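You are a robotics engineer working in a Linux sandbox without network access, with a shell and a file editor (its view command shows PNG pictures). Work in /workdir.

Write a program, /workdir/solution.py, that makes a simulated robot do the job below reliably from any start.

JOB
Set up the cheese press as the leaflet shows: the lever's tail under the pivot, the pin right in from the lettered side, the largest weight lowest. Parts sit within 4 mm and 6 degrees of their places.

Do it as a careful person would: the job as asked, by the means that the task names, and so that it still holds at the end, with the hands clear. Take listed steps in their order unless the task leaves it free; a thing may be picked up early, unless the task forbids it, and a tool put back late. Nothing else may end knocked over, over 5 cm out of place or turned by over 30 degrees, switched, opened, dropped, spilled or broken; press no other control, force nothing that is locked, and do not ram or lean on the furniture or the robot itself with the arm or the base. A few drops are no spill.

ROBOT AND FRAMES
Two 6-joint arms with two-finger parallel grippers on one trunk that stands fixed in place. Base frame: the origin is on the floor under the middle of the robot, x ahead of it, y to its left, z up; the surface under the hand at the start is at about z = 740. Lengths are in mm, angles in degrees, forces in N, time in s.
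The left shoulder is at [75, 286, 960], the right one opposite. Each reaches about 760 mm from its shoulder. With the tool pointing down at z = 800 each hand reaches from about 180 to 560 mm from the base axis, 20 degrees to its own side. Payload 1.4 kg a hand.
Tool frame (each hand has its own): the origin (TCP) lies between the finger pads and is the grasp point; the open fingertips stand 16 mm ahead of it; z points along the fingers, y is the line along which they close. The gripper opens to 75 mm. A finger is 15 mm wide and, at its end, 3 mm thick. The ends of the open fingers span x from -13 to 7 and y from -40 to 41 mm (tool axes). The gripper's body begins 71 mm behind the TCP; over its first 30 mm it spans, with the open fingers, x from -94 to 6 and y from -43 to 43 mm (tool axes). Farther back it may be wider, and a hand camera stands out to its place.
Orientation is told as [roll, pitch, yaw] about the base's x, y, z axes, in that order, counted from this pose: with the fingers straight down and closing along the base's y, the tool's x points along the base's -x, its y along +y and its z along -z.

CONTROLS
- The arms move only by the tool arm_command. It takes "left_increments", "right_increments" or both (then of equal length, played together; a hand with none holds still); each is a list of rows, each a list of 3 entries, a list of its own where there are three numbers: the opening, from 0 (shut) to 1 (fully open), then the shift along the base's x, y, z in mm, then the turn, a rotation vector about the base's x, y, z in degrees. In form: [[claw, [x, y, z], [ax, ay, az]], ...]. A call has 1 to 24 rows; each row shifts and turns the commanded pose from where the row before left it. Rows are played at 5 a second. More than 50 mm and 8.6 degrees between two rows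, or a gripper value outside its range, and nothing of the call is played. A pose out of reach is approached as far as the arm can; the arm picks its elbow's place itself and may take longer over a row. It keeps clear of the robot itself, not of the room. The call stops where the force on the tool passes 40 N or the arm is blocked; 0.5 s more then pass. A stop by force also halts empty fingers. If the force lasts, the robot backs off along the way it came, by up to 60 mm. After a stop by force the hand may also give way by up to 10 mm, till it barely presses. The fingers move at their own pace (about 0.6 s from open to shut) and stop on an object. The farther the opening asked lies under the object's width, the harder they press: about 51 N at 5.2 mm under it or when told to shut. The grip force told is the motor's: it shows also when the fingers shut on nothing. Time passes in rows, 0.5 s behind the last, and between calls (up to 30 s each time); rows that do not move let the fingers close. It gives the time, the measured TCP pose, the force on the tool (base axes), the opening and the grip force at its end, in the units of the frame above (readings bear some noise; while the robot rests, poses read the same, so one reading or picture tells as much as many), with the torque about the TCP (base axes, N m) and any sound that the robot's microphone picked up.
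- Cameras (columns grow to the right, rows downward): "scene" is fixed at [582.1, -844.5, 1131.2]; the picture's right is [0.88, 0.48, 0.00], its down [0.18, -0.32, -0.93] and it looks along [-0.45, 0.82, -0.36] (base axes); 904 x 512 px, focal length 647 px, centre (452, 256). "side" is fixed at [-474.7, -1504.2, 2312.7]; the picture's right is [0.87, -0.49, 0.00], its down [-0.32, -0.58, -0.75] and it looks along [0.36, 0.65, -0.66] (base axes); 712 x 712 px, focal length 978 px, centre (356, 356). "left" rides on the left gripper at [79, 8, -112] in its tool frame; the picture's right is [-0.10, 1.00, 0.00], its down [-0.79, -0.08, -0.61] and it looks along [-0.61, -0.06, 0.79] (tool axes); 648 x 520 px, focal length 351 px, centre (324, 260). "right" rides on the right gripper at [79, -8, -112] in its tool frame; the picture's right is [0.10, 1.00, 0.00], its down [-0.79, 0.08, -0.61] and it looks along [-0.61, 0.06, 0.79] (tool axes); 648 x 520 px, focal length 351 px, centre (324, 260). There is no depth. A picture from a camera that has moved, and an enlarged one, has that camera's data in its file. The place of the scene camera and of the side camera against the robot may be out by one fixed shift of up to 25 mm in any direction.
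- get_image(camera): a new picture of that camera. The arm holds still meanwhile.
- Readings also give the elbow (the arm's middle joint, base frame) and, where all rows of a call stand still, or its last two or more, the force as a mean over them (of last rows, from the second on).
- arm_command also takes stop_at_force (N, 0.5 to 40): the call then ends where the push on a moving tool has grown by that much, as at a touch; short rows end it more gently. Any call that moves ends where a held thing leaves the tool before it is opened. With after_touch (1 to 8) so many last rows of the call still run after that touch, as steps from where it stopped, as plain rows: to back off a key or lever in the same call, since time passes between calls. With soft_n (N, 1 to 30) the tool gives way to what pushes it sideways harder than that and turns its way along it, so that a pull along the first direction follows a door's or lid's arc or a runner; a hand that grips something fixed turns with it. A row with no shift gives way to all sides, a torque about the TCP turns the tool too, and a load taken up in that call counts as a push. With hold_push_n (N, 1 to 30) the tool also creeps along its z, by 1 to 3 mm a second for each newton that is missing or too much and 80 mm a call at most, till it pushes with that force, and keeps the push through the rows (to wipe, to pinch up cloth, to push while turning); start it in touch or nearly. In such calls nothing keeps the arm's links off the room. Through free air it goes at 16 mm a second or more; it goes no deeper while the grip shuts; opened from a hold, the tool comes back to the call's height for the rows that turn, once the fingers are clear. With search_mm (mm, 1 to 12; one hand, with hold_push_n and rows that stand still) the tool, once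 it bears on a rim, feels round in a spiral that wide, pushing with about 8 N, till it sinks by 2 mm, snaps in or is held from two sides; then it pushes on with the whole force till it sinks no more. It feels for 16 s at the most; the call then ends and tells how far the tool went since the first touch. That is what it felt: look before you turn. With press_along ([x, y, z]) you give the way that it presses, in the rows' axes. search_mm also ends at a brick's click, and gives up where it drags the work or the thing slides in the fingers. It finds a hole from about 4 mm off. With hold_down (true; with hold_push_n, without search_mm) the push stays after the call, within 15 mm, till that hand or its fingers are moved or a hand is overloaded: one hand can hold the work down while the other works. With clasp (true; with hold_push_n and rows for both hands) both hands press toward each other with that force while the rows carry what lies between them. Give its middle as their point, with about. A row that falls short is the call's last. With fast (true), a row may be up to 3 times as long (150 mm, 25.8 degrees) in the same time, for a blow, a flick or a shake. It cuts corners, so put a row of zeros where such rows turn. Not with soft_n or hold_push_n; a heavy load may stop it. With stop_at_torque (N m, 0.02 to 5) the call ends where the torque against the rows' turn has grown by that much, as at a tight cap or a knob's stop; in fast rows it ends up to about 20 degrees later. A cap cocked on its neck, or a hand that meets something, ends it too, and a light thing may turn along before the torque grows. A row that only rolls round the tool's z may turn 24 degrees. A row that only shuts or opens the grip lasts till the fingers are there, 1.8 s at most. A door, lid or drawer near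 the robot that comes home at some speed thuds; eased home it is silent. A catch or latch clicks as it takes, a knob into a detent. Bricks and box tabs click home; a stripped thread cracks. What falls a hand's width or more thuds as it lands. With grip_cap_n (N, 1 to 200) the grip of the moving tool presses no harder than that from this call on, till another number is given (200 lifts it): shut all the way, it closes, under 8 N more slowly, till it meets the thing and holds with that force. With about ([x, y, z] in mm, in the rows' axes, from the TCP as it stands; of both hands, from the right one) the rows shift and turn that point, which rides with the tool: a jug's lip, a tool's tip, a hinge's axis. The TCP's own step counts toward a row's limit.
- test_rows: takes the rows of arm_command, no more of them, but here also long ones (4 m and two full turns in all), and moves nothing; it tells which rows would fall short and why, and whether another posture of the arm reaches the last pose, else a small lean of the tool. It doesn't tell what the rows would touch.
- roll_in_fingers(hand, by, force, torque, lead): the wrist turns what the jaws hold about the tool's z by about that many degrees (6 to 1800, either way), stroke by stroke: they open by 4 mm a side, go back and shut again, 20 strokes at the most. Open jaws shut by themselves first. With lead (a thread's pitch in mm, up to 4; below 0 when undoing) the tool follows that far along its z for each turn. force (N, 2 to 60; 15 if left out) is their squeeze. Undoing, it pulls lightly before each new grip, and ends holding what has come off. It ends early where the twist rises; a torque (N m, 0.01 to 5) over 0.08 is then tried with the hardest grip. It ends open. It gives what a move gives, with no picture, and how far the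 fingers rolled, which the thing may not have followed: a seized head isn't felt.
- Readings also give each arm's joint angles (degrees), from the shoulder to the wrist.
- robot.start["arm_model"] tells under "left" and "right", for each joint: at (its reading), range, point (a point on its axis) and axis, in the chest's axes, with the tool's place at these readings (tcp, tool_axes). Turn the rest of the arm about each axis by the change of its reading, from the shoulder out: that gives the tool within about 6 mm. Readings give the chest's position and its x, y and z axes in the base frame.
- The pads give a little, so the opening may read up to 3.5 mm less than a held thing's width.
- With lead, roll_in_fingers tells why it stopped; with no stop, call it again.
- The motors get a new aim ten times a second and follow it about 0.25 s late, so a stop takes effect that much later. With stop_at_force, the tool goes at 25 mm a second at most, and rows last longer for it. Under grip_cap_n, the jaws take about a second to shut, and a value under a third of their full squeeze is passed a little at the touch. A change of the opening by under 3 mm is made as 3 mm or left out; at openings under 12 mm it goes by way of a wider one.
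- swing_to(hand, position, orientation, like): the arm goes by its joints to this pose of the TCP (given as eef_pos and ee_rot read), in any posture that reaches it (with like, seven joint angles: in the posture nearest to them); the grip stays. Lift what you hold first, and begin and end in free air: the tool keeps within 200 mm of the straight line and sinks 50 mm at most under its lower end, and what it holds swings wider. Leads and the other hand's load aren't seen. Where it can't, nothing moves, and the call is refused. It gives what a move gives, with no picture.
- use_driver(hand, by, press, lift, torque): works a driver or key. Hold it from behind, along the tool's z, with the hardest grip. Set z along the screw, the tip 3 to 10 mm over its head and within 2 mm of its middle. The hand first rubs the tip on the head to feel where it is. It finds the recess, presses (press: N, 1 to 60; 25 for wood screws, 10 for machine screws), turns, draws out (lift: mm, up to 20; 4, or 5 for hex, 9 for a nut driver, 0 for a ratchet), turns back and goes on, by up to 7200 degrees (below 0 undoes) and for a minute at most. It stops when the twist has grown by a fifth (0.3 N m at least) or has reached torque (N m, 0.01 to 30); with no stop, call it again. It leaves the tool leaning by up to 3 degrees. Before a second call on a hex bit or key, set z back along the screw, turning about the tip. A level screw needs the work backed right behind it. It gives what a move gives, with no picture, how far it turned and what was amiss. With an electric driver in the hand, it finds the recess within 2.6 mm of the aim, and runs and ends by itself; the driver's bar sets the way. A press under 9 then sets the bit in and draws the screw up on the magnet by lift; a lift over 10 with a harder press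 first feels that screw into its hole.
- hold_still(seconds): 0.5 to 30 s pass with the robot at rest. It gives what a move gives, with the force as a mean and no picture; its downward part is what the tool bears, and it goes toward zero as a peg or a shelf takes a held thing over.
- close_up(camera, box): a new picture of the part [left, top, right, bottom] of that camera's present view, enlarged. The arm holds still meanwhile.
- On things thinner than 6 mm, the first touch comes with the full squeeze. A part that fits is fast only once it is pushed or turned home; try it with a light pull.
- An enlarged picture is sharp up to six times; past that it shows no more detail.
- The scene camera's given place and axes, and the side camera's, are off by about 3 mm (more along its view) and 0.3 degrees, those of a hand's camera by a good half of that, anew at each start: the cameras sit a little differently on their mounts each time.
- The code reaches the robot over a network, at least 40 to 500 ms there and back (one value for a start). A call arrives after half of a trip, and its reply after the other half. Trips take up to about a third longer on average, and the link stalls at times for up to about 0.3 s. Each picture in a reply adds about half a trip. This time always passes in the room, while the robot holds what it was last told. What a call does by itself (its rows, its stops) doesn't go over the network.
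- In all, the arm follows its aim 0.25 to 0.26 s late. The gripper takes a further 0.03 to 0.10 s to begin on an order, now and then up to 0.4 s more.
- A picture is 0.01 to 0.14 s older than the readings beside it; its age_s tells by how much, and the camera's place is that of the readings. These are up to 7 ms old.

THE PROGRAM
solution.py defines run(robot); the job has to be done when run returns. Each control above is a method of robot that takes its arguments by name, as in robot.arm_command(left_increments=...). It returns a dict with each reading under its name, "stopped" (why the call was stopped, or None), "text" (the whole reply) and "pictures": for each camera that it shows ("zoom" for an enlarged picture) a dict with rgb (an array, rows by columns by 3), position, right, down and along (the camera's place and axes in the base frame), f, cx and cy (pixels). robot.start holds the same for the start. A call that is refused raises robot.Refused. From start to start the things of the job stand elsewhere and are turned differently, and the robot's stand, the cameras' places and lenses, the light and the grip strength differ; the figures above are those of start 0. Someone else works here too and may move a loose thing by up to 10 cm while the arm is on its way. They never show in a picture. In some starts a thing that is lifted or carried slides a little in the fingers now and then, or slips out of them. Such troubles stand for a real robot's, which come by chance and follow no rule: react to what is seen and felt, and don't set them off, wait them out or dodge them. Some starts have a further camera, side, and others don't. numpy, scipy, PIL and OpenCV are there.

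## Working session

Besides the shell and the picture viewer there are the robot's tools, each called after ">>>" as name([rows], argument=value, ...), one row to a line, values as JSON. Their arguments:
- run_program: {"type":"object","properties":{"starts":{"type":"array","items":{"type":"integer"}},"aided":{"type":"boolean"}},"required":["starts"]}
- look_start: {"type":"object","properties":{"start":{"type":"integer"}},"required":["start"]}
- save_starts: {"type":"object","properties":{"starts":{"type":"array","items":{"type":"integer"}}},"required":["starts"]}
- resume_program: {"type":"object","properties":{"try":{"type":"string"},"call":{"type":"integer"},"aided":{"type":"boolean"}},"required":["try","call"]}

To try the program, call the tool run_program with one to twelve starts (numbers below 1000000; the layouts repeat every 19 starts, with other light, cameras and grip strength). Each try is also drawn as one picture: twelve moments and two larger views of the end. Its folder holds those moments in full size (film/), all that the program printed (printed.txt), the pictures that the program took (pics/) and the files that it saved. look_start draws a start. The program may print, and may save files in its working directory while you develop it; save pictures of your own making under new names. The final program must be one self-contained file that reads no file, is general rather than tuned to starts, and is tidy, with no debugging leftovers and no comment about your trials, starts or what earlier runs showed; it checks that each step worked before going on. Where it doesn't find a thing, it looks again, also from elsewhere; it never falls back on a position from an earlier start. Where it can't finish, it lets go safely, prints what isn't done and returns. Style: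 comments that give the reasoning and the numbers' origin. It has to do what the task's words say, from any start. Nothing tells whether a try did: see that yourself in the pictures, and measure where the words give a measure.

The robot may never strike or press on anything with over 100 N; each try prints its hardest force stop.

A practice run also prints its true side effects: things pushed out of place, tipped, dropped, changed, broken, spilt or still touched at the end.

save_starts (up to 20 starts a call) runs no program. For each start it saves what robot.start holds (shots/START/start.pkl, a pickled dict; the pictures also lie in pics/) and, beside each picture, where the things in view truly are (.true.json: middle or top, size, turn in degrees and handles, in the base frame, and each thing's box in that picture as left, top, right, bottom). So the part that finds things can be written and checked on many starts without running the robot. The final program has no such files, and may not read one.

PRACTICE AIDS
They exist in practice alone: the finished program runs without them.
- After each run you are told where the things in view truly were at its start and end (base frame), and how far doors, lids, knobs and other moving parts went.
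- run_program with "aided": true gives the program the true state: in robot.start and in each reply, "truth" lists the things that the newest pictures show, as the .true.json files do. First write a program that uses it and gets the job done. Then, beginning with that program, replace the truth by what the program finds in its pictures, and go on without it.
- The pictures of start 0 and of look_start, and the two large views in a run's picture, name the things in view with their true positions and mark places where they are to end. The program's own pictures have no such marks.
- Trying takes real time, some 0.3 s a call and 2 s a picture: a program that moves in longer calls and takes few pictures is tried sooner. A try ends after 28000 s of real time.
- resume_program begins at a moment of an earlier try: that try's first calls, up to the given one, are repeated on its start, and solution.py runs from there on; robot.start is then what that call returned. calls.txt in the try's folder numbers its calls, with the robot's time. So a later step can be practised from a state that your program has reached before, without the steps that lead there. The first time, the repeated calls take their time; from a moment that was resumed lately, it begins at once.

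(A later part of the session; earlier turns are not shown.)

```bash
cd /workdir; cat src/j_job.py
```

```text
# ----------------------------------------------------------------------------------------- the job

class Job:
    # Tool poses (x, y, z, lean, yaw) from which the left hand sees its half of the table; the right hand
    # takes their mirror images.  They pass over the press's post and short of the leaflet.
    LOOKOUTS = [(330, 300, 1020, 15, 0), (400, 440, 1005, 0, -75), (440, 290, 1000, 0, -90), (400, 150, 1000, 0, -100)]
    PARKING = (260, 430, 1000, 0, 0)
    TROUBLES = 10   # so many things may go wrong with one part before the job is given up
    JAMS = 7        # so often a part is led to the same hole in one go
    FRICTION = 4.5  # by so much the aim can turn back before the joints follow
    # How a held part may slip from one picture to the next: most easily by pivoting between the pads.
    SLIP = spread([0.3, 0.2, 0.3], [0.25, 0.6, 0.25])
    # How far a touch may move a part in the press against the one below: a third of its play.
    PLAY = {**dict.fromkeys(ORDER, spread([0.4, 0.4, 0.05], [0.1, 0.1, 0.4])),
            'plunger': spread([0.3, 0.3, 0.5], [0.7, 0.7, 1.0]), 'lever': spread([0.3, 0.3, 0.15], [0.5, 0.7, 1.0])}

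    def __init__(self, robot):
        self.robot, self.world = robot, World(robot.start)
        self.planner = Planner(self.world)
        self.arms = {hand: Arm(robot, self.world, hand) for hand in HANDS}
        self.parked, self.lost, self.done = set(), set(), []
        self.hand = 'left'      # the hand at work
        self.part = None        # the part that it is busy with
        self.held = None        # its grip, if it holds the part
        self.close = False      # whether it is down among the things
        self.lead = ORIGIN      # how far its aim has run ahead of the part since that last moved freely
        self.view = None        # the last picture
        self.mends = 8          # how often parts may still be put right that were in their places once

    @property
    def arm(self):
        return self.arms[self.hand]

    # Getting about

    @staticmethod
    def lookout(hand, x, y, z, lean, yaw):
        return frame([x, HANDS[hand] * y, z], rot(HANDS[hand] * yaw * Z) @ rot(-lean * Y) @ DOWN)

    def park(self, hand):
        if hand not in self.parked:
            way = self.planner.way(hand, self.lookout(hand, *self.PARKING), 75)
            self.arms[hand].opening = 75
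            self.arms[hand].travel(way)
            self.parked.add(hand)

    def go_to(self, hand, tool, opening, load=None, short=0):
        """Travel to a tool pose, or stop so far short of it, with the other arm out of the way."""
        for other in HANDS.keys() - {hand}:
            self.park(other)
        self.hand = hand
        self.parked.discard(hand)
        way = self.planner.way(hand, tool, opening, load)
        while short and len(way) > 1 and norm(self.world.flange(hand, way[-1])[:3, 3] - tool[:3, 3]) < short:
            back = way[-2] - way[-1]
            way = way[:-1] if norm(back) < 2 else np.vstack([way[:-1], way[-1] + unit(back)])
        self.arm.opening = 0 if load else opening
        self.arm.travel(way)

    # Looking

    def picture(self, camera):
        self.view = View(camera, self.robot.get_image(camera=camera)['pictures'][camera], self.world.posture)
        return self.view

    def survey(self):
        """Look over the table with both hands, and find everything on it."""
        world, views = self.world, {hand: [] for hand in HANDS}
        for hand in reversed(HANDS):
            for lookout in self.LOOKOUTS:
                self.go_to(hand, self.lookout(hand, *lookout), 75)
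                views[hand].append(self.picture(hand))
                world.support(self.view, hand, 0)   # the fingers tell how the camera sits
        self.park('left')
        left, right = views['left'] + views['right'], views['right'] + views['left']
        scene, now = self.picture('scene'), world.posture
        # Large plain things come first and put the arms right.  The leaflet covers its own drawings of the small
        # parts, and the boards tell where those lie.
        stages = [((8, 3), [('mold', right), ('follower', right), ('pan', left), ('plate', left), ('lever', left)]),
                  ((0.5, 0.1), [('base', right[3::-1] + left[:4]), ('right board', right[:4]), ('left board', left[:4]),
                                ('leaflet', right + [scene])]),
                  ((2, 2), [(name, right) for name in (*WEIGHTS, 'pin', 'plunger', 'holder')])]
        halves, area = {'right board': ((120, -640), (760, 0)), 'left board': ((120, 0), (760, 640))}, EVERYWHERE
        for doubt, wanted in stages:
            for name, pictures in wanted:
                if not world.find(name, pictures, searches(name, doubt, halves.get(name, area))):
                    self.lost.add(name)
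            for view in right + [scene]:
                world.study(view)
            if 'right board' in world.mean:
                board = apply(world.pose('right board'), SHAPES['right board'].skin)[:, :2]
                area = board.min(0) - 30, board.max(0) + 30
        world.assume(now)
        self.planner.fixtures += [(shape, world.pose(name)) for name, shape in RESTS.items() if name in world.mean]

    def look(self, name=None):
        """Take a picture with the hand at work; gives the fits.  The named part may have shifted a little."""
        if name:
            self.world.loosen(name, spread(0.3, 0.3))
        return self.world.study(self.picture(self.hand))

    def zoom(self, camera, point, reach):
        """Take an enlarged picture that reaches so far to either side of a point; gives the fits."""
        whole = self.robot.start['pictures'][camera]
        point = apply(inv(self.world.pose(camera + ' camera')), point)
        size, scale = np.array(whole['rgb'].shape[1::-1]), whole['f'] / max(point[2], 1)
        half = size * np.clip(reach * scale / size[0], 1 / 12, 1 / 2)
        centre = np.clip(point[:2] * scale + [whole['cx'], whole['cy']], half, size - half)
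        reply = self.robot.close_up(camera=camera, box=np.r_[centre - half, centre + half].round().astype(int).tolist())
        self.view = View(camera, reply['pictures']['zoom'], self.world.posture)
        return self.world.study(self.view)

    def glance(self, name):
        """Look at a thing and its surroundings with the scene camera, which sees them from another side."""
        return self.zoom('scene', apply(self.world.pose(name), SHAPES[name].middle), SHAPES[name].radius + 110)

    def seen(self, fits, name, doubt=spread(6, 8), about=None):
        """Whether the last picture shows the thing, if need be somewhat off its place."""
        if name in fits and fits[name].taken:
            return True
        twin = self.world.copy()
        twin.loosen(name, doubt, about)
        if not twin.support(self.view, name, 0.1):
            return False
        vars(self.world).update(vars(twin))
        return True

    def sees(self, name):
        """Whether a part is about where it was, by the hand's camera or else by the scene camera."""
        middle, reach = apply(self.world.pose(name), SHAPES[name].middle), SHAPES[name].radius + 30
        return (self.seen(self.look(name), name) or self.seen(self.zoom(self.hand, middle, reach), name, spread(1, 1))
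                or self.seen(self.glance(name), name, spread(1, 1)))

    def searches_near(self, name):
        """Someone may move a thing by 100 mm.  One that was dropped may also lie on the press, up to its top."""
        place = self.world.pose(name)[:2, 3]
        if name == 'base':
            return searches(name, (0.5, 0.1), (place - 130, place + 130))
        found, axis = searches(name, (3, 4), (place - 150, place + 150)), self.world.pose('base')[:2, 3]
        if norm(place - axis) < 130:
            top = max([0] + [self.world.pose(part)[2, 3] + SHAPES[part].skin[:, 2].max() - TABLE for part in self.done])
            for level in np.arange(top, 30, -25):
                found += searches(name, (12, 6), (axis - 60, axis + 60), level)
        return found

    def locate(self, name):
        """Find a thing anew: near its last place from where the hand is, then from the lookouts, then anywhere."""
        world, known = self.world, name in self.world.mean
        near = self.searches_near(name) if known else []
        place = world.pose(name)[:3, 3] if known else np.array([400, 0, TABLE])

        def aside(entry):
            camera = self.lookout(entry[0], *entry[1]) @ world.mean[entry[0] + ' camera']
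            return -unit(apply(inv(camera), place))[2] + 0.3 * (entry[0] != self.hand)

        views = []
        for hand, lookout in [(self.hand, None)] + sorted(((hand, pose) for hand in HANDS for pose in self.LOOKOUTS), key=aside):
            if lookout:
                self.go_to(hand, self.lookout(hand, *lookout), 75)
            self.look()
            views.insert(0, self.view)
            if len(views) < 5 and world.find(name, views, near, world.SURE / (1 + len(views)), 1):
                break
        else:
            if not world.find(name, views, searches(name, (0.5, 0.1) if name == 'base' else (3, 4))):
                raise Failure(f'the {name} is nowhere to be seen')
        self.lost.discard(name)

    def lose(self, name, why):
        self.lost.add(name)
        raise Failure(f'the {name} {why}')

    # Leading a held part

    def tool_for(self, name, pose):
        """Where the tool has to be for the part that it holds to have this pose."""
        return pose @ inv(self.world.relative(name, self.hand)[0])

    def miss(self, name, stop):
        """The shift of the stop's point and the turn that would bring the part there, in the stop's axes."""
        return difference(inv(stop.pose) @ self.world.pose(name) @ frame(stop.point), frame(stop.point))

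    def excess(self, name, stop):
        """By how much the part is farther from a stop than it may be; to be past it is no fault."""
        miss = self.miss(name, stop)
        shift = miss[:3] - max(0, miss[:3] @ stop.out) * stop.out
        return max(*(abs(shift) - stop.slack), norm(miss[3:]) - 2.5)

    def station(self, name):
        """The number of the stop on its way home at which a part is; 0 if it is not in the press."""
        route = route_home(self.world, name, turn_now(self.world, name))
        gaps = [norm(self.miss(name, stop)) for stop in route]
        return np.argmin(gaps) if min(gaps) < 15 else 0

    def shake(self, name):
        """Allow for what a touch may have done to the parts in the press other than this one."""
        world = self.world
        for part in self.done:
            if part != name:
                world.loosen(part, self.PLAY[part])
        if 'lever' in self.done and name != 'lever':
            # However the plunger moves, the lever's tail stays in the slot and under the pivot.
            tail = np.array([[0, 1, 0, 0, 0, np.radians(PIVOT[0])], [0, 0, 1, 0, -np.radians(PIVOT[0]), 0]])
            world.update('lever', 'base', frame((PIN_HEIGHT - 12) * Z), tail, np.array([0, 0.6]), np.eye(2) * 0.7 ** 2)
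        if 'lever' in self.done and 'pin' not in self.lost:
            # A pin in both cheeks lies along their holes.  That tells its distance from a camera, and so its depth.
            pin = world.relative('pin', 'plunger')[0]
            if norm(pin[:3, 3] - HOLE) < 33:
                lean = np.degrees(np.cross(pin[:3, 0], Y * np.sign(pin[1, 0])))
                along = frame(HOLE + pin[1, 3] * Y, rot(lean) @ pin[:3, :3])
                world.constrain('pin', 'plunger', along, [0.6, 90, 0.6], [1.3, 90, 1.3])

    def watch(self, name, touch=False, point=ORIGIN):
        """Look at the held part, and at a point of it more closely if it is one of the small parts; gives the fits."""
        world = self.world
        world.loosen(name, self.SLIP * (4 if touch else 1), PAD)
        if touch:
            self.shake(name)
        whole = fits = self.look()
        if name == 'pin':   # of which the whole picture shows too little
            fits = self.zoom(self.hand, apply(world.pose(name), point), 60)
        if not self.seen(fits, name, 10 ** 2 * self.SLIP, PAD):
            self.seen(fits, name, 25 ** 2 * self.SLIP, PAD)
        if self.close and name in ('plunger', 'lever', *WEIGHTS):
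            self.zoom(self.hand, apply(world.pose(name), point), 60)
        return whole

    def step(self, name, stop, least=0, most=np.inf):
        """Move the held part towards a stop, advancing by no less and no more than so much.

        The joints stick and slip, so small corrections overshoot: they are made only in part.
        """
        change = self.miss(name, stop)
        ahead = -change[:3] @ stop.out
        across = change[:3] + ahead * stop.out
        change[:3] = across - unit(across) * min(0.3 * norm(across), 0.5) - np.clip(ahead, least, most) * stop.out
        change[3:] -= unit(change[3:]) * min(norm(change[3:]), 0.4)
        now = inv(stop.pose) @ self.world.pose(name) @ frame(stop.point)
        aim = stop.pose @ nudged(now, change)
        self.arm.glide(self.tool_for(name, aim @ frame(-stop.point)))
        self.watch(name, stop.tight or least < 0, stop.point)
        self.lead = self.lead + aim[:3, 3] - apply(self.world.pose(name), stop.point)

    def relax(self):
        """Take back the aim's lead, with which the arm presses like a spring, as far as friction does not hold it."""
        spring = self.lead - drawn(ORIGIN, self.lead, self.FRICTION)
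        if norm(spring) > 1.5:
            self.lead = self.lead - spring
            self.arm.send([np.r_[-spring / 3, ORIGIN]] * 3)

    def freed(self):
        """The part has moved freely.  If that was upwards, the aim has to cross the friction again on the way down."""
        self.lead = np.clip(self.lead[2], 0, self.FRICTION) * Z

    def reach(self, name, aim):
        """Bring the held part to the stop that aim() gives; False if something holds it up.

        Each mm of lead presses with 2.5 N from above, and with a fraction of that from the side.  The force
        readings bear up to 7 N of friction, so they are only a last guard.  In a hole, only the depth has to be met.
        """
        for tries in range(5):
            self.step(name, aim(), most=3 if tries and aim().tight else np.inf)
            if norm(self.arm.force * [0.6, 0.6, 1]) > 14:
                return False
            if self.excess(name, aim()) < 0 or aim().tight and norm(self.lead * [0.3, 0.3, 1]) > 5.5:
                break
        stop = aim()
        return self.excess(name, stop._replace(slack=np.maximum(stop.slack, LOOSE * stop.tight * (stop.out == 0)))) < 1.5

    def retreat(self, name, route, index, first):
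        """Lead the held part back from before one stop to an earlier one.  If it sticks, it can be left there."""
        self.relax()
        for back in range(index - 1, first - 1, -1):
            for tries in range(4):
                if self.miss(name, route()[back])[:3] @ route()[back].out < 2.5:
                    break
                self.step(name, route()[back], least=-np.inf)
            else:
                if route()[back].tight:
                    self.let_go(name, SUPPORTS[name])
                    raise Failure(f'the {name} sticks')
        self.freed()

    def feed(self, name, route, index=1):
        """Lead the held part through the stops of route(), which follows what the pictures show.

        Where it is held up, it goes back and tries again, ever farther to one side or another.  Just short
        of its seat it is better let go: then it lines itself up, and can be pushed on with a new grip.
        """
        tight, jams, aside = [stop.tight for stop in route()], 0, ORIGIN

        def aim():
            stop = route()[index]
            return stop._replace(pose=stop.pose @ frame(aside * (stop.out == 0)))

        while index < len(tight):
            if self.reach(name, aim) or index == len(tight) - 1:
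                if tight[index]:
                    aside = ORIGIN
                else:
                    self.freed()
                if tight[index + 1:index + 3] == [False, True]:
                    self.glance(name)
                index += 1
                continue
            jams += 1
            if jams == self.JAMS:
                raise Failure(f'the {name} does not go in')
            aside = 0.35 * (jams - 1) * np.cos(2.4 * jams + np.array([0, np.pi / 2, 0]))
            gate = max(i for i in range(1, index + 1) if not tight[i])
            first = gate if gate == 1 or tight[gate - 1] else gate - 1
            self.retreat(name, route, index, first)
            index = first

    # The steps with one part

    def take(self, name, whim):
        """Go to a part, steering by sight, and grip it."""
        world, self.part = self.world, name
        plan = self.planner.choose(name, whim=whim)
        grip, opening = plan.grip, opening_to_take(plan.grip.width)
        world.relabel(name, plan.likeness)
        self.go_to(plan.hand, backed(world.pose(name) @ grip.pose, HOVER), opening)
        for distance, down in ((22, False), (0, False), (0, True), (0, True)):
            if not self.sees(name) and not down:     # between the fingers it may well be hidden
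                self.lose(name, 'is not where it was')
            tool = backed(world.pose(name) @ grip.pose, distance)
            if norm(world.pose(self.hand)[:3, 3] - tool[:3, 3]) < 1.5:
                break
            self.close = True
            self.arm.glide(tool)
        width = self.arm.grip(0)
        if abs(width - grip.width + 1) > 5:
            self.arm.grip(opening)
            raise Failure(f'the fingers missed the {name}')
        self.held, self.arm.gripped, self.lead = grip, width, ORIGIN
        world.attach(name, self.hand)
        world.loosen(name, spread([1, 1.5, 1], [2.5, 2, 2.5]), PAD)

    def bring(self, name, home):
        """Carry the held part to its place, or to where it is to be put down, and let go."""
        world = self.world
        grip = self.held._replace(pose=world.relative(self.hand, name)[0])
        plan = self.planner.choose(name, (self.hand, grip), home)

        def route():
            return route_home(world, name, plan.pose) if plan.home else route_down(plan.pose)

        if plan.home:
            # Before going down to the press, see that nobody has moved it.
            self.go_to(self.hand, self.tool_for(name, route()[0].pose), grip.width, name, 110)
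            if not self.seen(self.watch(name), 'base', spread(3, 1)) and not self.seen(self.glance('base'), 'base', spread(3, 1)):
                self.lose('base', 'has moved')
        self.go_to(self.hand, self.tool_for(name, route()[0].pose), grip.width, name)
        self.close, self.lead = True, ORIGIN
        self.watch(name, point=route()[0].point)
        self.feed(name, route)
        self.let_go(name, SUPPORTS[name] if plan.home else None)

    def push_on(self, name):
        """Lead home a held part that is in the press already, after easing it back if it is free to go."""
        self.watch(name, touch=True)
        index, route = self.station(name), partial(route_home, self.world, name, turn_now(self.world, name))
        if trapped(self.world, name):
            last = len(route()) - 1
            if name == 'lever':
                self.retreat(name, route, last, last - 1)
                self.reach(name, lambda: route()[last - 1])
                self.freed()
            self.feed(name, route, last)
        elif index:
            self.retreat(name, route, index, index - 1)
            self.feed(name, route, max(index - 1, 1))
        else:
            return
        self.let_go(name, SUPPORTS[name])

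    def let_go(self, name, support):
        self.relax()
        width, self.held = self.held.width, None
        self.world.attach(name, support)
        self.world.loosen(name, spread(0.8, 1.5))
        self.arm.grip(opening_to_leave(width))
        if support:
            self.shake(name)

    def back_off(self, name):
        """Bring the hand into free air, with the part if it holds it, and see where the part is."""
        world = self.world
        if self.held and not self.arm.holds():
            self.held, self.arm.gripped = None, 0.0
            world.attach(name, None)
            self.lost.add(name)
        if not self.close:
            return
        if self.held and trapped(world, name):
            self.let_go(name, SUPPORTS[name])
        if self.held and self.station(name):
            self.retreat(name, partial(route_home, world, name, turn_now(world, name)), self.station(name) + 1, 1)
        self.close = False
        tools = np.array([backed(world.pose(self.hand), rise) for rise in (HOVER, 30, 15, 0)])
        self.arm.glide(tools[np.isfinite(self.planner.strain(self.hand, tools)[0]).argmax()])
        if self.held:
            self.watch(name)
        elif name not in self.lost:
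            near = self.seen(self.look(name), name)
            if not self.seen(self.glance(name), name, spread(0, 0) if near else spread(6, 8)) and not near:
                self.lose(name, 'is not where it was left')

    def install(self, name, limit=1.0):
        """Take a part to its place.  Whatever goes wrong, go on from what is then seen and felt.

        The limit of its fault is well within the job's, and widens a little with each new grip.
        """
        world, self.part, troubles, takes, fits = self.world, name, 0, 0, 0
        while troubles < self.TROUBLES and takes < self.TROUBLES:
            try:
                self.back_off(self.part)
                for thing in ('base', name):
                    if thing in self.lost:
                        self.locate(thing)
                if self.held:
                    fits += 1
                    self.bring(self.part, home=fits < 3)
                elif fault(world, name) < limit + 0.1 * max(takes - 1, 0):
                    return self.accept(name)
                else:
                    if not self.station(name):
                        self.mend(ORDER[:ORDER.index(name)])
                    takes, fits = takes + 1, 0
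                    self.take(name, whim=max(0, takes - 2))
                    if self.station(name) or trapped(world, name):
                        self.push_on(name)
            except Failure as trouble:
                troubles, self.close, self.lead = troubles + 1, True, ORIGIN
                print(f'{name}: {trouble}')
        raise Failure(f'the {name} would not go to its place')

    def mend(self, parts):
        """Put right what later steps have pushed out of line; if that fails, it is not tried again.

        A pinned plunger is moved by way of the lever, which comes last because pushing the pin may swing it.
        Under the weights, the lever is only moved if it comes near the job's limit itself.
        """
        for part in ('pin', 'lever') if trapped(self.world, 'lever') else ('plunger', 'lever'):
            limit = 1.9 if part == 'lever' and 'large weight' in self.done else 1.3
            if part in parts and self.mends and (part in self.lost or fault(self.world, part) > limit):
                mends, self.mends = self.mends, 0
                self.install(part, limit - 0.15)
                self.mends = mends - 1

    def accept(self, name):
        """A part in the stack stands level on the one below and within its gap, which sharpens the belief."""
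        world = self.world
        world.attach(name, SUPPORTS[name])
        if name in STACK:
            below, height, _, gap = STACK[name]
            rise = height - (STACK[below][1] if below in STACK else 0)
            seat = frame(rise * Z, yaw_of(world.mean[name]) * Z)
            world.constrain(name, below, seat, [0.6 * gap, 0.6 * gap, 0.3], [0.3, 0.3, 90])
        if name not in self.done:
            self.done.append(name)

    def work(self):
        for name in ORDER:
            if name not in self.done:
                self.install(name)
        self.mend(ORDER)

    def withdraw(self):
        """Put down a part that is still held, if need be on what lies under it, and bring the hands clear."""
        for attempt in range(4):
            try:
                if self.held and attempt > 1:
                    self.arm.lower()
                    self.let_go(self.part, None)
                self.back_off(self.part)
                if self.held:
                    self.bring(self.part, home=False)
                    self.back_off(self.part)
                for hand in HANDS:
                    self.park(hand)
                return
            except Failure as trouble:
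                print(f'Clearing the hands: {trouble}')

    def undone(self):
        """The parts that a last look does not find in their places."""
        if self.done:
            self.glance('mold' if 'mold' in self.done else 'base')
        return [name for name in ORDER if name not in self.done or name in self.lost or fault(self.world, name) > 2]


def run(robot):
    job = Job(robot)
    try:
        job.survey()
        job.work()
    except Failure as trouble:
        print(f'Giving up: {trouble}')
    job.withdraw()
    undone = job.undone()
    print(f'Not done: {", ".join(undone)}' if undone else 'The cheese press is set up.')
```

```bash
cd /workdir; cat src/g_press.py src/h_planner.py
```

```text
# --------------------------------------------------------------------------- grips and places of the parts

ORDER = ('pan', 'plate', 'mold', 'follower', 'plunger', 'lever', 'pin', *WEIGHTS)     # the leaflet's steps
# The stack on the press's axis: what a part sits in, the height of its foot over the table, how deep it
# goes in, and the gap round it.
STACK = {'pan': ('base', 22, 9, 1.0), 'plate': ('pan', 26.5, 14, 1.5), 'mold': ('plate', 31.6, 15.5, 1.3),
         'follower': ('mold', 76.4, 23.5, 1.0), 'plunger': ('follower', 88.7, 24, 0.5)}
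PIVOT = np.array([-83.0, 0, 0])     # under the pivot, in the base's axes
AXIS = np.array([0.7, 0, 0])        # the stack is kept a little away from the post, where the lever has no room to spare
HOLE = np.array([0, 0, 62.0])       # the middle of the plunger's holes, in its axes
PIN_HEIGHT = STACK['plunger'][1] + HOLE[2]
PAD = np.array([-2.0, 0, 9])        # the middle of the finger pads, in the tool's axes
TIPS = np.array([[5.3, 0, 15.8], [-5.6, 0, 15.8]])
HOVER = 48.0                        # from so far the fingertips clear the top of any part by 10 mm

SUPPORTS = {**{name: STACK[name][0] for name in STACK}, 'lever': 'plunger', 'pin': 'plunger', **dict.fromkeys(WEIGHTS, 'lever')}

Grip = namedtuple('Grip', 'pose width cost firm')   # the tool's pose in the part's axes; firm enough to fit it by?


def pinches(place, closing, width, cost=0.0, leans=(-25, -15, 0, 12, 22, 30, 37, 43, 48, 55), firm=True):
    """Grips whose fingertips come down to a place: either way round, and leaning more or less to reach far."""
    grips = []
    for y in (closing, -closing):
        for lean in leans:
            axes = np.transpose([np.cross(y, -Z), y, -Z]) @ rot(-lean * Y)
            depth = ((TIPS - PAD) @ axes[2]).min()
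            grips.append(Grip(frame(place - depth * Z - axes @ PAD, axes), width, cost + (lean / 40) ** 2, firm))
    return grips


# Wide parts are taken by their wall.  The lever balances near x = 55, and the pin must be held far back
# on its head if the fingers are not to meet the plunger first.
GRIPS = {'pan': pinches([0, 60.6, 6.5], Y, 3.2), 'plate': pinches([0, 49.5, 10], Y, 3),
         'mold': pinches([0, 44.85, 52], Y, 3.7), 'follower': pinches([0, 0, 18], Y, 40),
         'plunger': pinches([0, 0, 48], Y, 34) + pinches([0, 0, 40], X, 28, 0.7),
         'lever': [grip for x in (40, 55, 70, 85, 100, 115) for grip in pinches([x, 0, 10], Y, 16, ((x - 55) / 35) ** 2)],
         'pin': [grip for x in (-11, -13, -15, -17) for grip in pinches([x, 0, -6], Y, 20.8, ((x + 11) / 7) ** 2)],
         **{name: pinches([0, 0, 2.5], Y, 2 * radius) for name, radius in WEIGHTS.items()}}
# A part that has fallen over is taken with the hand leaning one way, and stands once it leans the other way.
# The lever then has only its spike to offer.
RIGHTING = (-55, -48, -42, 62, 70)
GRIPS['mold'] += pinches([0, 44.85, 52], Y, 3.7, 0, RIGHTING)
GRIPS['plunger'] += pinches([0, 0, 48], Y, 34, 0, RIGHTING) + pinches([0, 0, 40], X, 28, 0.7, RIGHTING)
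GRIPS['lever'] += pinches([SPIKE, 0, 42], X, 8, 4, (55, *RIGHTING), False)


def opening_to_take(width):
    return min(75, width + 18)


def opening_to_leave(width):
    """A finger outside the plate's wall has only 4 mm of room in the pan."""
    return min(75, width + (6 if width < 10 else 12))


def backed(tools, distance):
    """Tool poses drawn back from a grip: upwards, as far as the plane between the fingers allows."""
    y, z = tools[..., :3, 1], tools[..., :3, 2]
    tools = tools.copy()
    tools[..., :3, 3] += distance * unit(Z - y * y[..., 2:] - 0.05 * z)
    return tools


def likenesses(name):
    """Turns after which a part looks the same."""
    if name == 'pin':
        return hinge(np.zeros(3), X, np.arange(0, 360, 60))
    return spin(np.arange(0, 360, 15 if name in ROUND else 180 if name == 'plunger' else 360))


def liberties(name):
    """Turns that do not matter once a part is in its place, and what each costs."""
    if name == 'pin':
        rolls = np.arange(-45, 46, 15)
        return hinge(np.zeros(3), X, rolls), abs(rolls) / 15
    return likenesses(name), np.zeros(len(likenesses(name)))


# A part passes its stops in turn, moving against `out`.  It leaves one when its leading point is within the
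# slack along each of the stop's axes.  At a tight stop it may be in touch, and must not be pushed for long.
Stop = namedtuple('Stop', 'pose point out slack tight')
LOOSE = 4.0     # slack in a direction in which the part is guided anyway


def approach(seat, depth, gap, point=ORIGIN, out=Z):
    """Stops on a straight way to the mouth of a hole of this depth, with this gap across.

    The steps shrink towards the mouth, which gives the arm's error time to die down.
    """
    gate = 0.55 + 0.4 * np.asarray(gap)
    return [Stop(seat @ frame((depth + distance) * out), point, out, np.where(out, along, gate + more), False)
            for distance, more, along in ((20, 7, 8), (11, 2.5, 3), (6, 1, 2.5), (2.5, 0, 1.6))]


def entry(seat, depth, point=ORIGIN, out=Z):
    """Stops within the hole, so close that a jam brings no more than some 20 N; the last lies 1 mm too deep."""
    return [Stop(seat @ frame(distance * out), point, out, np.where(out, 2.4, LOOSE), True)
            for distance in spaced(depth - 6, -1, 9)]


def drawn(place, target, most):
    """The place moved towards a target, by so much at the most."""
    return place + unit(target - place) * min(norm(target - place), most)


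def route_stack(world, name):
    """A part goes in on the axis of the one below.  Then it is drawn to the press's, or the gaps would add up."""
    below, height, depth, gap = STACK[name]
    place = world.relative(below, 'base')[0][:3, 3] * [1, 1, 0]
    mouth, inside, seat = (world.pose('base') @ frame(drawn(place, AXIS, most) + Z * height)
                           for most in (0.2 * gap, 2.5, np.inf))
    last = Stop(seat @ frame(-Z), HOLE * (name == 'plunger'), Z, np.array([1.3, 1.3, 2.4]), True)
    return [*approach(mouth, depth, gap), *entry(inside, depth)[:-1], last]


def spike_seat(world, name):
    """The collar is 26 high, and each weight 14."""
    return world.pose('lever') @ frame([SPIKE, 0, 26 + 14 * list(WEIGHTS).index(name)])


def route_weight(world, name):
    """Once it is on the spike, a weight draws the lever, and with it the whole stack, to the middle of the press."""
    seat, depth = spike_seat(world, name), 48 - 14 * list(WEIGHTS).index(name)
    pull = apply(inv(seat) @ world.pose('base'), AXIS + [SPIKE, 0, PIN_HEIGHT + 62 - depth]) * [1, 1, 0]
    stops = entry(seat @ frame(Z + drawn(ORIGIN, pull, 2.5)), depth - 1)
    if name == 'large weight':
        stops[-2] = stops[-2]._replace(slack=np.array([1.3, 1.3, 2.4]))
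    return approach(seat, depth, 2.0) + stops


def fork_of(world):
    """The middle of the plunger's holes as a pose in the base's axes, with x pointing away from the post."""
    plunger = world.relative('plunger', 'base')[0]
    return plunger @ frame(HOLE, 180 * (plunger[0, 0] < 0) * Z)


def trapped(world, name):
    """Whether a part can no longer be lifted out: the lever holds the plunger down, and the pin holds the lever."""
    return world.parent.get({'plunger': 'lever', 'lever': 'pin'}.get(name)) == 'plunger'


def route_lever(world, name):
    """The lever drops into the fork with its tail short of the post, and draws the fork to the middle of the press.

    Raised by 7 mm and dipping by 7 degrees, it then slides under the pivot with over 4 mm to spare above and
    below, so it does not drag the plunger along.  At last it levels out with the holes in line.
    """
    fork = fork_of(world)
    place = AXIS[0] if trapped(world, name) else np.clip(fork[0, 3], -0.3, 2.6)     # the slot ends at -1
    level = frame([place, 0, PIN_HEIGHT])

    def lever(hole, shift, dip):
        return world.pose('base') @ hole @ frame(shift, -dip * Y) @ frame(-12 * Z)

    above = lever(frame(fork[:3, 3], yaw_of(fork) * Z), [35, 0, 11], 0)
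    sinking = [entry(between(above, lever(level, [35, 0, 11], 0), share), 15, -35 * X)[index]
               for index, share in enumerate((0.2, 0.6, 1))]
    sinking[-1] = sinking[-1]._replace(slack=np.array([LOOSE, 1.0, 2.4]))
    slot, tail, middle = lever(level, [3, 0, 7], 7), np.array([-97, 0, 12]), np.array([70, 0, 12])
    return [*approach(above, 15, [8, 0.7, 0], -35 * X), *sinking,
            *approach(slot, 24, [0, 1, 4], tail, X)[2:], *entry(slot, 24, tail, X),
            Stop(lever(level, 2.5 * Z, 2), middle, Z, np.array([0.8, 1.2, 2.0]), False),
            Stop(lever(level, -Z, 0), middle, Z, np.array([1.1, 1.3, 2.4]), True)]


def route_pin(world, name):
    """The pin is aimed at the plunger's hole.

    Inside, the light plunger follows the pin wherever that strays, so the aim then lies half way to where
    the lever's hole is when all stands level.  The head only just meets the fork, which would give way.
    """
    fork, tip = fork_of(world), 42 * X
    place = np.array([np.clip(world.relative('lever', 'base')[0][0, 3], -0.5, 2), fork[1, 3], PIN_HEIGHT])
    level = frame(place, angle_about(Z, X, place - PIVOT) * Z)
    mouth, seat = (world.pose('base') @ between(fork, level, share) @ frame(-17 * Y, 90 * Z) for share in (0.2, 0.5))
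    last = Stop(seat @ frame(X), tip, -X, np.array([2.6, LOOSE, LOOSE]), True)
    return [*approach(mouth, 42, 1.5, tip, -X), *entry(seat, 42, tip, -X)[:-2], last]


def route_home(world, name, turn=UPRIGHT):
    """The stops by which a part goes to its place as the press stands now, turned by one of its liberties."""
    route = {'lever': route_lever, 'pin': route_pin}.get(name, route_stack if name in STACK else route_weight)
    return [stop._replace(pose=stop.pose @ turn) for stop in route(world, name)]


def turn_now(world, name):
    """The liberty that is nearest to the way in which a part is turned at present."""
    turns = liberties(name)[0]
    return turns[norm(rotvec(inv(route_home(world, name)[-1].pose @ turns) @ world.pose(name))).argmin()]


def route_down(spot):
    """The stops by which a part is put down in the open."""
    return [Stop(raised(spot, height), ORIGIN, Z, np.array([8, 8, slack]), height < 0)
            for height, slack in ((25, 8), (5, 3), (-1, 2.0))]


def fault(world, name):
    """How far a part is from its place; under 1, it is well within the 4 mm and 6 degrees that the job allows.

    The pin's taper finds the lever's hole from 3 mm off, so lever and plunger must be nearer along the lever.
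    Across it, the spike strays 1.7 times as far as the middle of the lever.
    """
    stop = route_home(world, name)[-1]
    seat = stop.pose @ frame((stop.slack @ abs(stop.out) - 1.3) * stop.out)
    if name in WEIGHTS:
        seat = spike_seat(world, name)
    pose = inv(seat) @ world.pose(name)
    allowed = {'plunger': (1.9, 3, 3), 'lever': (1.7, 1.8, 4), 'pin': (2.3, 3.3, 3.3)}.get(name, (3.3, 3.3, 3))
    shift = (apply(pose, stop.point) - stop.point) / allowed
    axes = [2] if name in ROUND else [0] if name == 'pin' else [0, 2]
    turn = np.degrees(np.arccos(min(1, *abs(pose[axes, axes]))))
    return max(norm(shift[:2]), abs(shift[2]), turn / 4.5)
# ---------------------------------------------------------------------------------------- planning

# A part goes home, turned by `pose`, or it is put down at `pose` to be taken again in another grip.
Plan = namedtuple('Plan', 'cost hand grip likeness home pose')


class Planner:
    """Chooses hands, grips and ways.  A cost of 1 is a slight drawback; one of 4 is near the limit."""
    REGRIP = 7.0    # the cost of putting a part down on the way
    WIDE = 20.0     # room wanted in passing: the arm's error, and the corners that it cuts

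    def __init__(self, world):
        self.world, self.fixtures = world, [(TRUNK, world.chest)]
        self.random = np.random.default_rng(0)

    def obstacles(self, skip):
        return self.fixtures + [(SHAPES[name], self.world.pose(name)) for name in self.world.things() if name != skip]

    @staticmethod
    def gaps(balls, obstacles):
        """Room round each ball (..., 4), told up to 30 mm."""
        centres, radii = balls[..., :3].reshape(-1, 3), balls[..., 3].ravel()
        gaps = np.minimum(centres[:, 2] - TABLE - radii, 30)
        for shape, pose in obstacles:
            near = norm(centres - apply(pose, shape.middle)) < shape.radius + radii + 30
            if near.any():
                gaps[near] = np.minimum(gaps[near], shape.distance(apply(inv(pose), centres[near])) - radii[near])
        return gaps.reshape(balls.shape[:-1])

    def body(self, hand, joints, carried):
        """The arm's balls, with those that its tool carries, at these joint readings."""
        world, chain = self.world, self.world.chains[hand]
        true = world.bent(hand, joints)
        balls = np.concatenate([chain.balls(true), np.broadcast_to(carried, true.shape[:-1] + carried.shape)], -2)
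        balls[..., -len(carried):, :3] = apply(chain.tool(true), carried[:, :3])
        balls[..., :3] = apply(world.mean[hand + ' root'], balls[..., :3])
        return balls

    def strain(self, hand, tools):
        """The cost of holding the tool at these poses, for the joints' limits and the arm's reach."""
        joints, spare = self.world.joints_for(hand, tools)
        freedom = self.world.chains[hand].freedom(joints)
        cost = ((15 - freedom).clip(0) / 7) ** 2 + ((35 - spare).clip(0) / 16) ** 2
        return np.where((freedom < 2.5) | (spare < 4), np.inf, cost), joints

    def handling(self, hand, name, routes, grips, opening):
        """The cost of each route (r, s, 4, 4) of a part in each grip, with the move to or from its last pose."""
        costs, obstacles = np.full((len(routes), len(grips)), np.inf), self.obstacles(name)
        for index, grip in enumerate(grips):
            tools = routes @ grip.pose
            strain, joints = self.strain(hand, np.concatenate([tools, backed(tools[:, -1:], HOVER)], 1))
            able = np.isfinite(strain).all(1)
            if able.any():
                carried = hand_balls(opening(grip.width), HANDS[hand])
                if opening is opening_to_leave:
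                    shut = hand_balls(grip.width, HANDS[hand])
                    carried = np.vstack([carried, shut[shut[:, 2] > -40]])
                # The camera has to see past the beam, which is drawn too large.
                sight = np.linspace(self.world.mean[hand + ' camera'][:3, 3], TIPS[0], 8)
                carried = np.vstack([carried, np.insert(sight, 3, -15, -1)])
                balls = self.body(hand, joints[able], carried)
                gaps = self.gaps(balls, obstacles)
                if opening is opening_to_take:
                    own = SHAPES[name].distance(apply(grip.pose, carried[:, :3])) - carried[:, 3]
                    gaps[..., -len(own):] = np.minimum(gaps[..., -len(own):], own + 5)
                # The fingertips are steered by sight; the farther a part is from them, the more room it needs.
                far = norm(balls[0, 0, :, :3] - apply(tools[able][0, 0], TIPS[0]))
                wanted, least = np.minimum(0.15 * far - 1, self.WIDE), np.minimum(0.04 * far - 2, 5)
                lack = ((wanted - gaps) / (wanted - least)).max((1, 2)).clip(0)
                costs[able, index] = np.where(lack > 1, np.inf, 4 * lack ** 2 + strain[able].max(1))
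        return costs

    def spots(self, name):
        """Poses in which a part can stand firmly on the boards or on the table between them."""
        world, shape = self.world, SHAPES[name]
        covered = np.vstack([apply(world.pose(floor), SHAPES[floor].skin) for floor in FLOORS if floor in world.mean])
        low, high = covered.min(0) + 25, covered.max(0) - 25
        places = np.stack(np.meshgrid(spaced(low[0], high[0], 35), spaced(low[1], high[1], 35), 0), -1).reshape(-1, 3)
        places[:, 2] = world.floor(places)
        level = world.floor(places[:, None] + circle(min(shape.radius, 45), 0, 15)) == places[:, 2:]
        rests = spin(np.arange(0, 360, 20)) @ frame(-np.r_[shape.middle[:2], shape.skin[:, 2].min()])
        poses = np.array([frame(place) @ rest for place in places[level.all(1)] for rest in rests])
        # Raised by 15 mm, a part is still within 12 mm of any block that it would stand on or touch.
        skin = apply(poses, thinned(shape.skin, 120)) + 15 * Z
        bounds = ConvexHull(covered[:, :2]).equations
        within = (skin[..., :2] @ bounds[:, :2].T + bounds[:, 2]).max((1, 2)) < -5
        return poses[within & (self.gaps(np.insert(skin, 3, 0, -1), self.obstacles(name)).min(1) > 12)]

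    def choose(self, name, holder=None, home=True, whim=0):
        """The best way on for a part that lies about, or that a hand holds in a grip (hand, grip).

        With a whim, costs are changed by chance, so that what has failed is not simply repeated.
        """
        world, grips, like = self.world, GRIPS[name], likenesses(name)
        starts = {}     # for each hand: grips, their costs at the start, and the likenesses that give those
        if holder:
            starts[holder[0]] = [holder[1]], np.zeros(1), like[:1]
        for hand in () if holder else HANDS:
            costs = self.handling(hand, name, (world.pose(name) @ like)[:, None], grips, opening_to_take)
            costs += whim * self.random.random(costs.shape) + whim * self.random.random(len(grips))
            starts[hand] = grips, costs.min(0) + [grip.cost for grip in grips], like[costs.argmin(0)]

        def best(routes, extras, poses, home):
            plans = [Plan(np.inf, *[None] * 5)]
            for hand, (grips, costs, likes) in starts.items():
                able = np.flatnonzero(np.isfinite(costs) & [grip.firm or not home for grip in grips])
                totals = self.handling(hand, name, routes, [grips[i] for i in able], opening_to_leave)
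                totals += costs[able] + extras[:, None]
                if totals.size:
                    route, grip = np.unravel_index(totals.argmin(), totals.shape)
                    plans.append(Plan(totals.min(), hand, grips[able[grip]], likes[able[grip]], home, poses[route]))
            return min(plans, key=lambda plan: plan.cost)

        plans = []
        if home:
            turns, extras = liberties(name)
            routes = thinned(np.array([stop.pose for stop in route_home(world, name)]), 4) @ turns[:, None]
            plans.append(best(routes, extras, turns, True))
        if not home or plans[0].cost > self.REGRIP:
            spots = self.spots(name)[:, None]
            onward = np.full(len(spots), np.inf if home else 0)
            for hand in HANDS if home else ():
                ends = (self.handling(hand, name, routes, grips, opening_to_leave) + extras[:, None]).min(0)
                able = np.flatnonzero(np.isfinite(ends) & [grip.firm for grip in grips])
                again = self.handling(hand, name, spots, [grips[i] for i in able], opening_to_take)
                totals = again + ends[able] + [grips[i].cost for i in able]
                onward = np.minimum(onward, totals.min(1, initial=np.inf))
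            spots, onward = spots[np.isfinite(onward)], onward[np.isfinite(onward)]
            way = norm(spots[:, 0, :3, 3] - world.pose(name)[:3, 3]) / 1000
            plans.append(best(spots, onward + way + self.REGRIP, spots[:, 0], False))
        plan = min(plans, key=lambda plan: plan.cost)
        if not np.isfinite(plan.cost):
            raise Failure(f'no hand can reach the {name} and bring it on')
        return plan

    def way(self, hand, tool, opening, load=None):
        """Joint readings by way of which the tool comes to a pose: the lowest clear ones, or the least tight."""
        world, chain = self.world, self.world.chains[hand]
        other = next(name for name in HANDS if name != hand)
        parked = self.body(other, world.posture[other][0], hand_balls(75, HANDS[other]))
        trunk, *obstacles = self.obstacles(load) + [(Balls(parked), frame())]
        carried = np.vstack([hand_balls(width, HANDS[hand]) for width in {opening, round(world.posture[hand][1])}])
        if load:
            skin = apply(world.relative(load, hand)[0], thinned(SHAPES[load].skin, 150))
            carried = np.vstack([carried, np.insert(skin, 3, 0, -1)])
        tools = np.array([world.pose(hand), tool])

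        def gaps(balls):
            """The load, made of balls without a radius, need not keep the guard's distance from the trunk."""
            return np.minimum(self.gaps(balls, obstacles), self.gaps(balls, [trunk]) + 20 * (balls[..., 3] == 0))

        def lifted(pose, pull, height):
            """Joint readings for the pose at a height, leaning outwards if it is hard to reach there."""
            pose = frame([pull, 0, height - pose[2, 3]]) @ pose
            leans = np.arange(0, 41, 5)
            axis = unit(np.cross(pose[:3, 3] - chain.points[0], Z))
            strain, joints = self.strain(hand, hinge(pose[:3, 3], axis, leans) @ pose)
            return joints[(strain + (leans / 20) ** 2).argmin()] if np.isfinite(strain).any() else None

        def lack(way):
            """How much room is missing at the tightest place.  Near either end a ball needs no more than it has there."""
            joints = np.vstack([np.linspace(a, b, 2 + int(abs(b - a).max() / 2)) for a, b in zip(way, way[1:])])
            balls = self.body(hand, joints, carried)
            wanted = (end_gaps[:, None] - 2 + 0.3 * (norm(balls[..., :3] - end_balls[:, None, :, :3]) - 40).clip(0)).min(0)
            return (np.minimum(wanted, self.WIDE) - gaps(balls)).max()

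        def ways():
            """Straight there, then over ever greater heights, then with the best corners so far moved at random."""
            yield ends
            top = tools[:, 2, 3].max()
            for pull in (0, -50, 50):
                for height in np.arange(top, max(top + 70, 1040), 22):
                    ups = [lifted(pose, pull, height) for pose in tools]
                    if all(up is not None for up in ups):
                        yield np.array([ends[0], *ups, ends[1]])
            for tries in range(300):
                if least < 2 + tries / 30:
                    return
                way = best.copy() if len(best) > 2 else np.linspace(*ends, 4)
                way[1 + tries % 2] += self.random.normal(size=6) * self.random.choice([2, 4, 8])
                if np.isfinite(self.strain(hand, world.flange(hand, way[1:-1].clip(chain.low, chain.high)))[0]).all():
                    yield way

        ends = np.array([world.posture[hand][0], world.joints_for(hand, tool)[0].clip(chain.low + 2, chain.high - 2)])
        end_balls = self.body(hand, ends, carried)
        end_gaps, best, least = gaps(end_balls), None, np.inf
        for way in ways():
            missing = lack(way)
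            if missing < least - 0.5:
                best, least = way, missing
            if least < 1:
                break
        if least > 0.75 * self.WIDE:
            raise Failure(f'the {hand} arm has no clear way')
        return best
```

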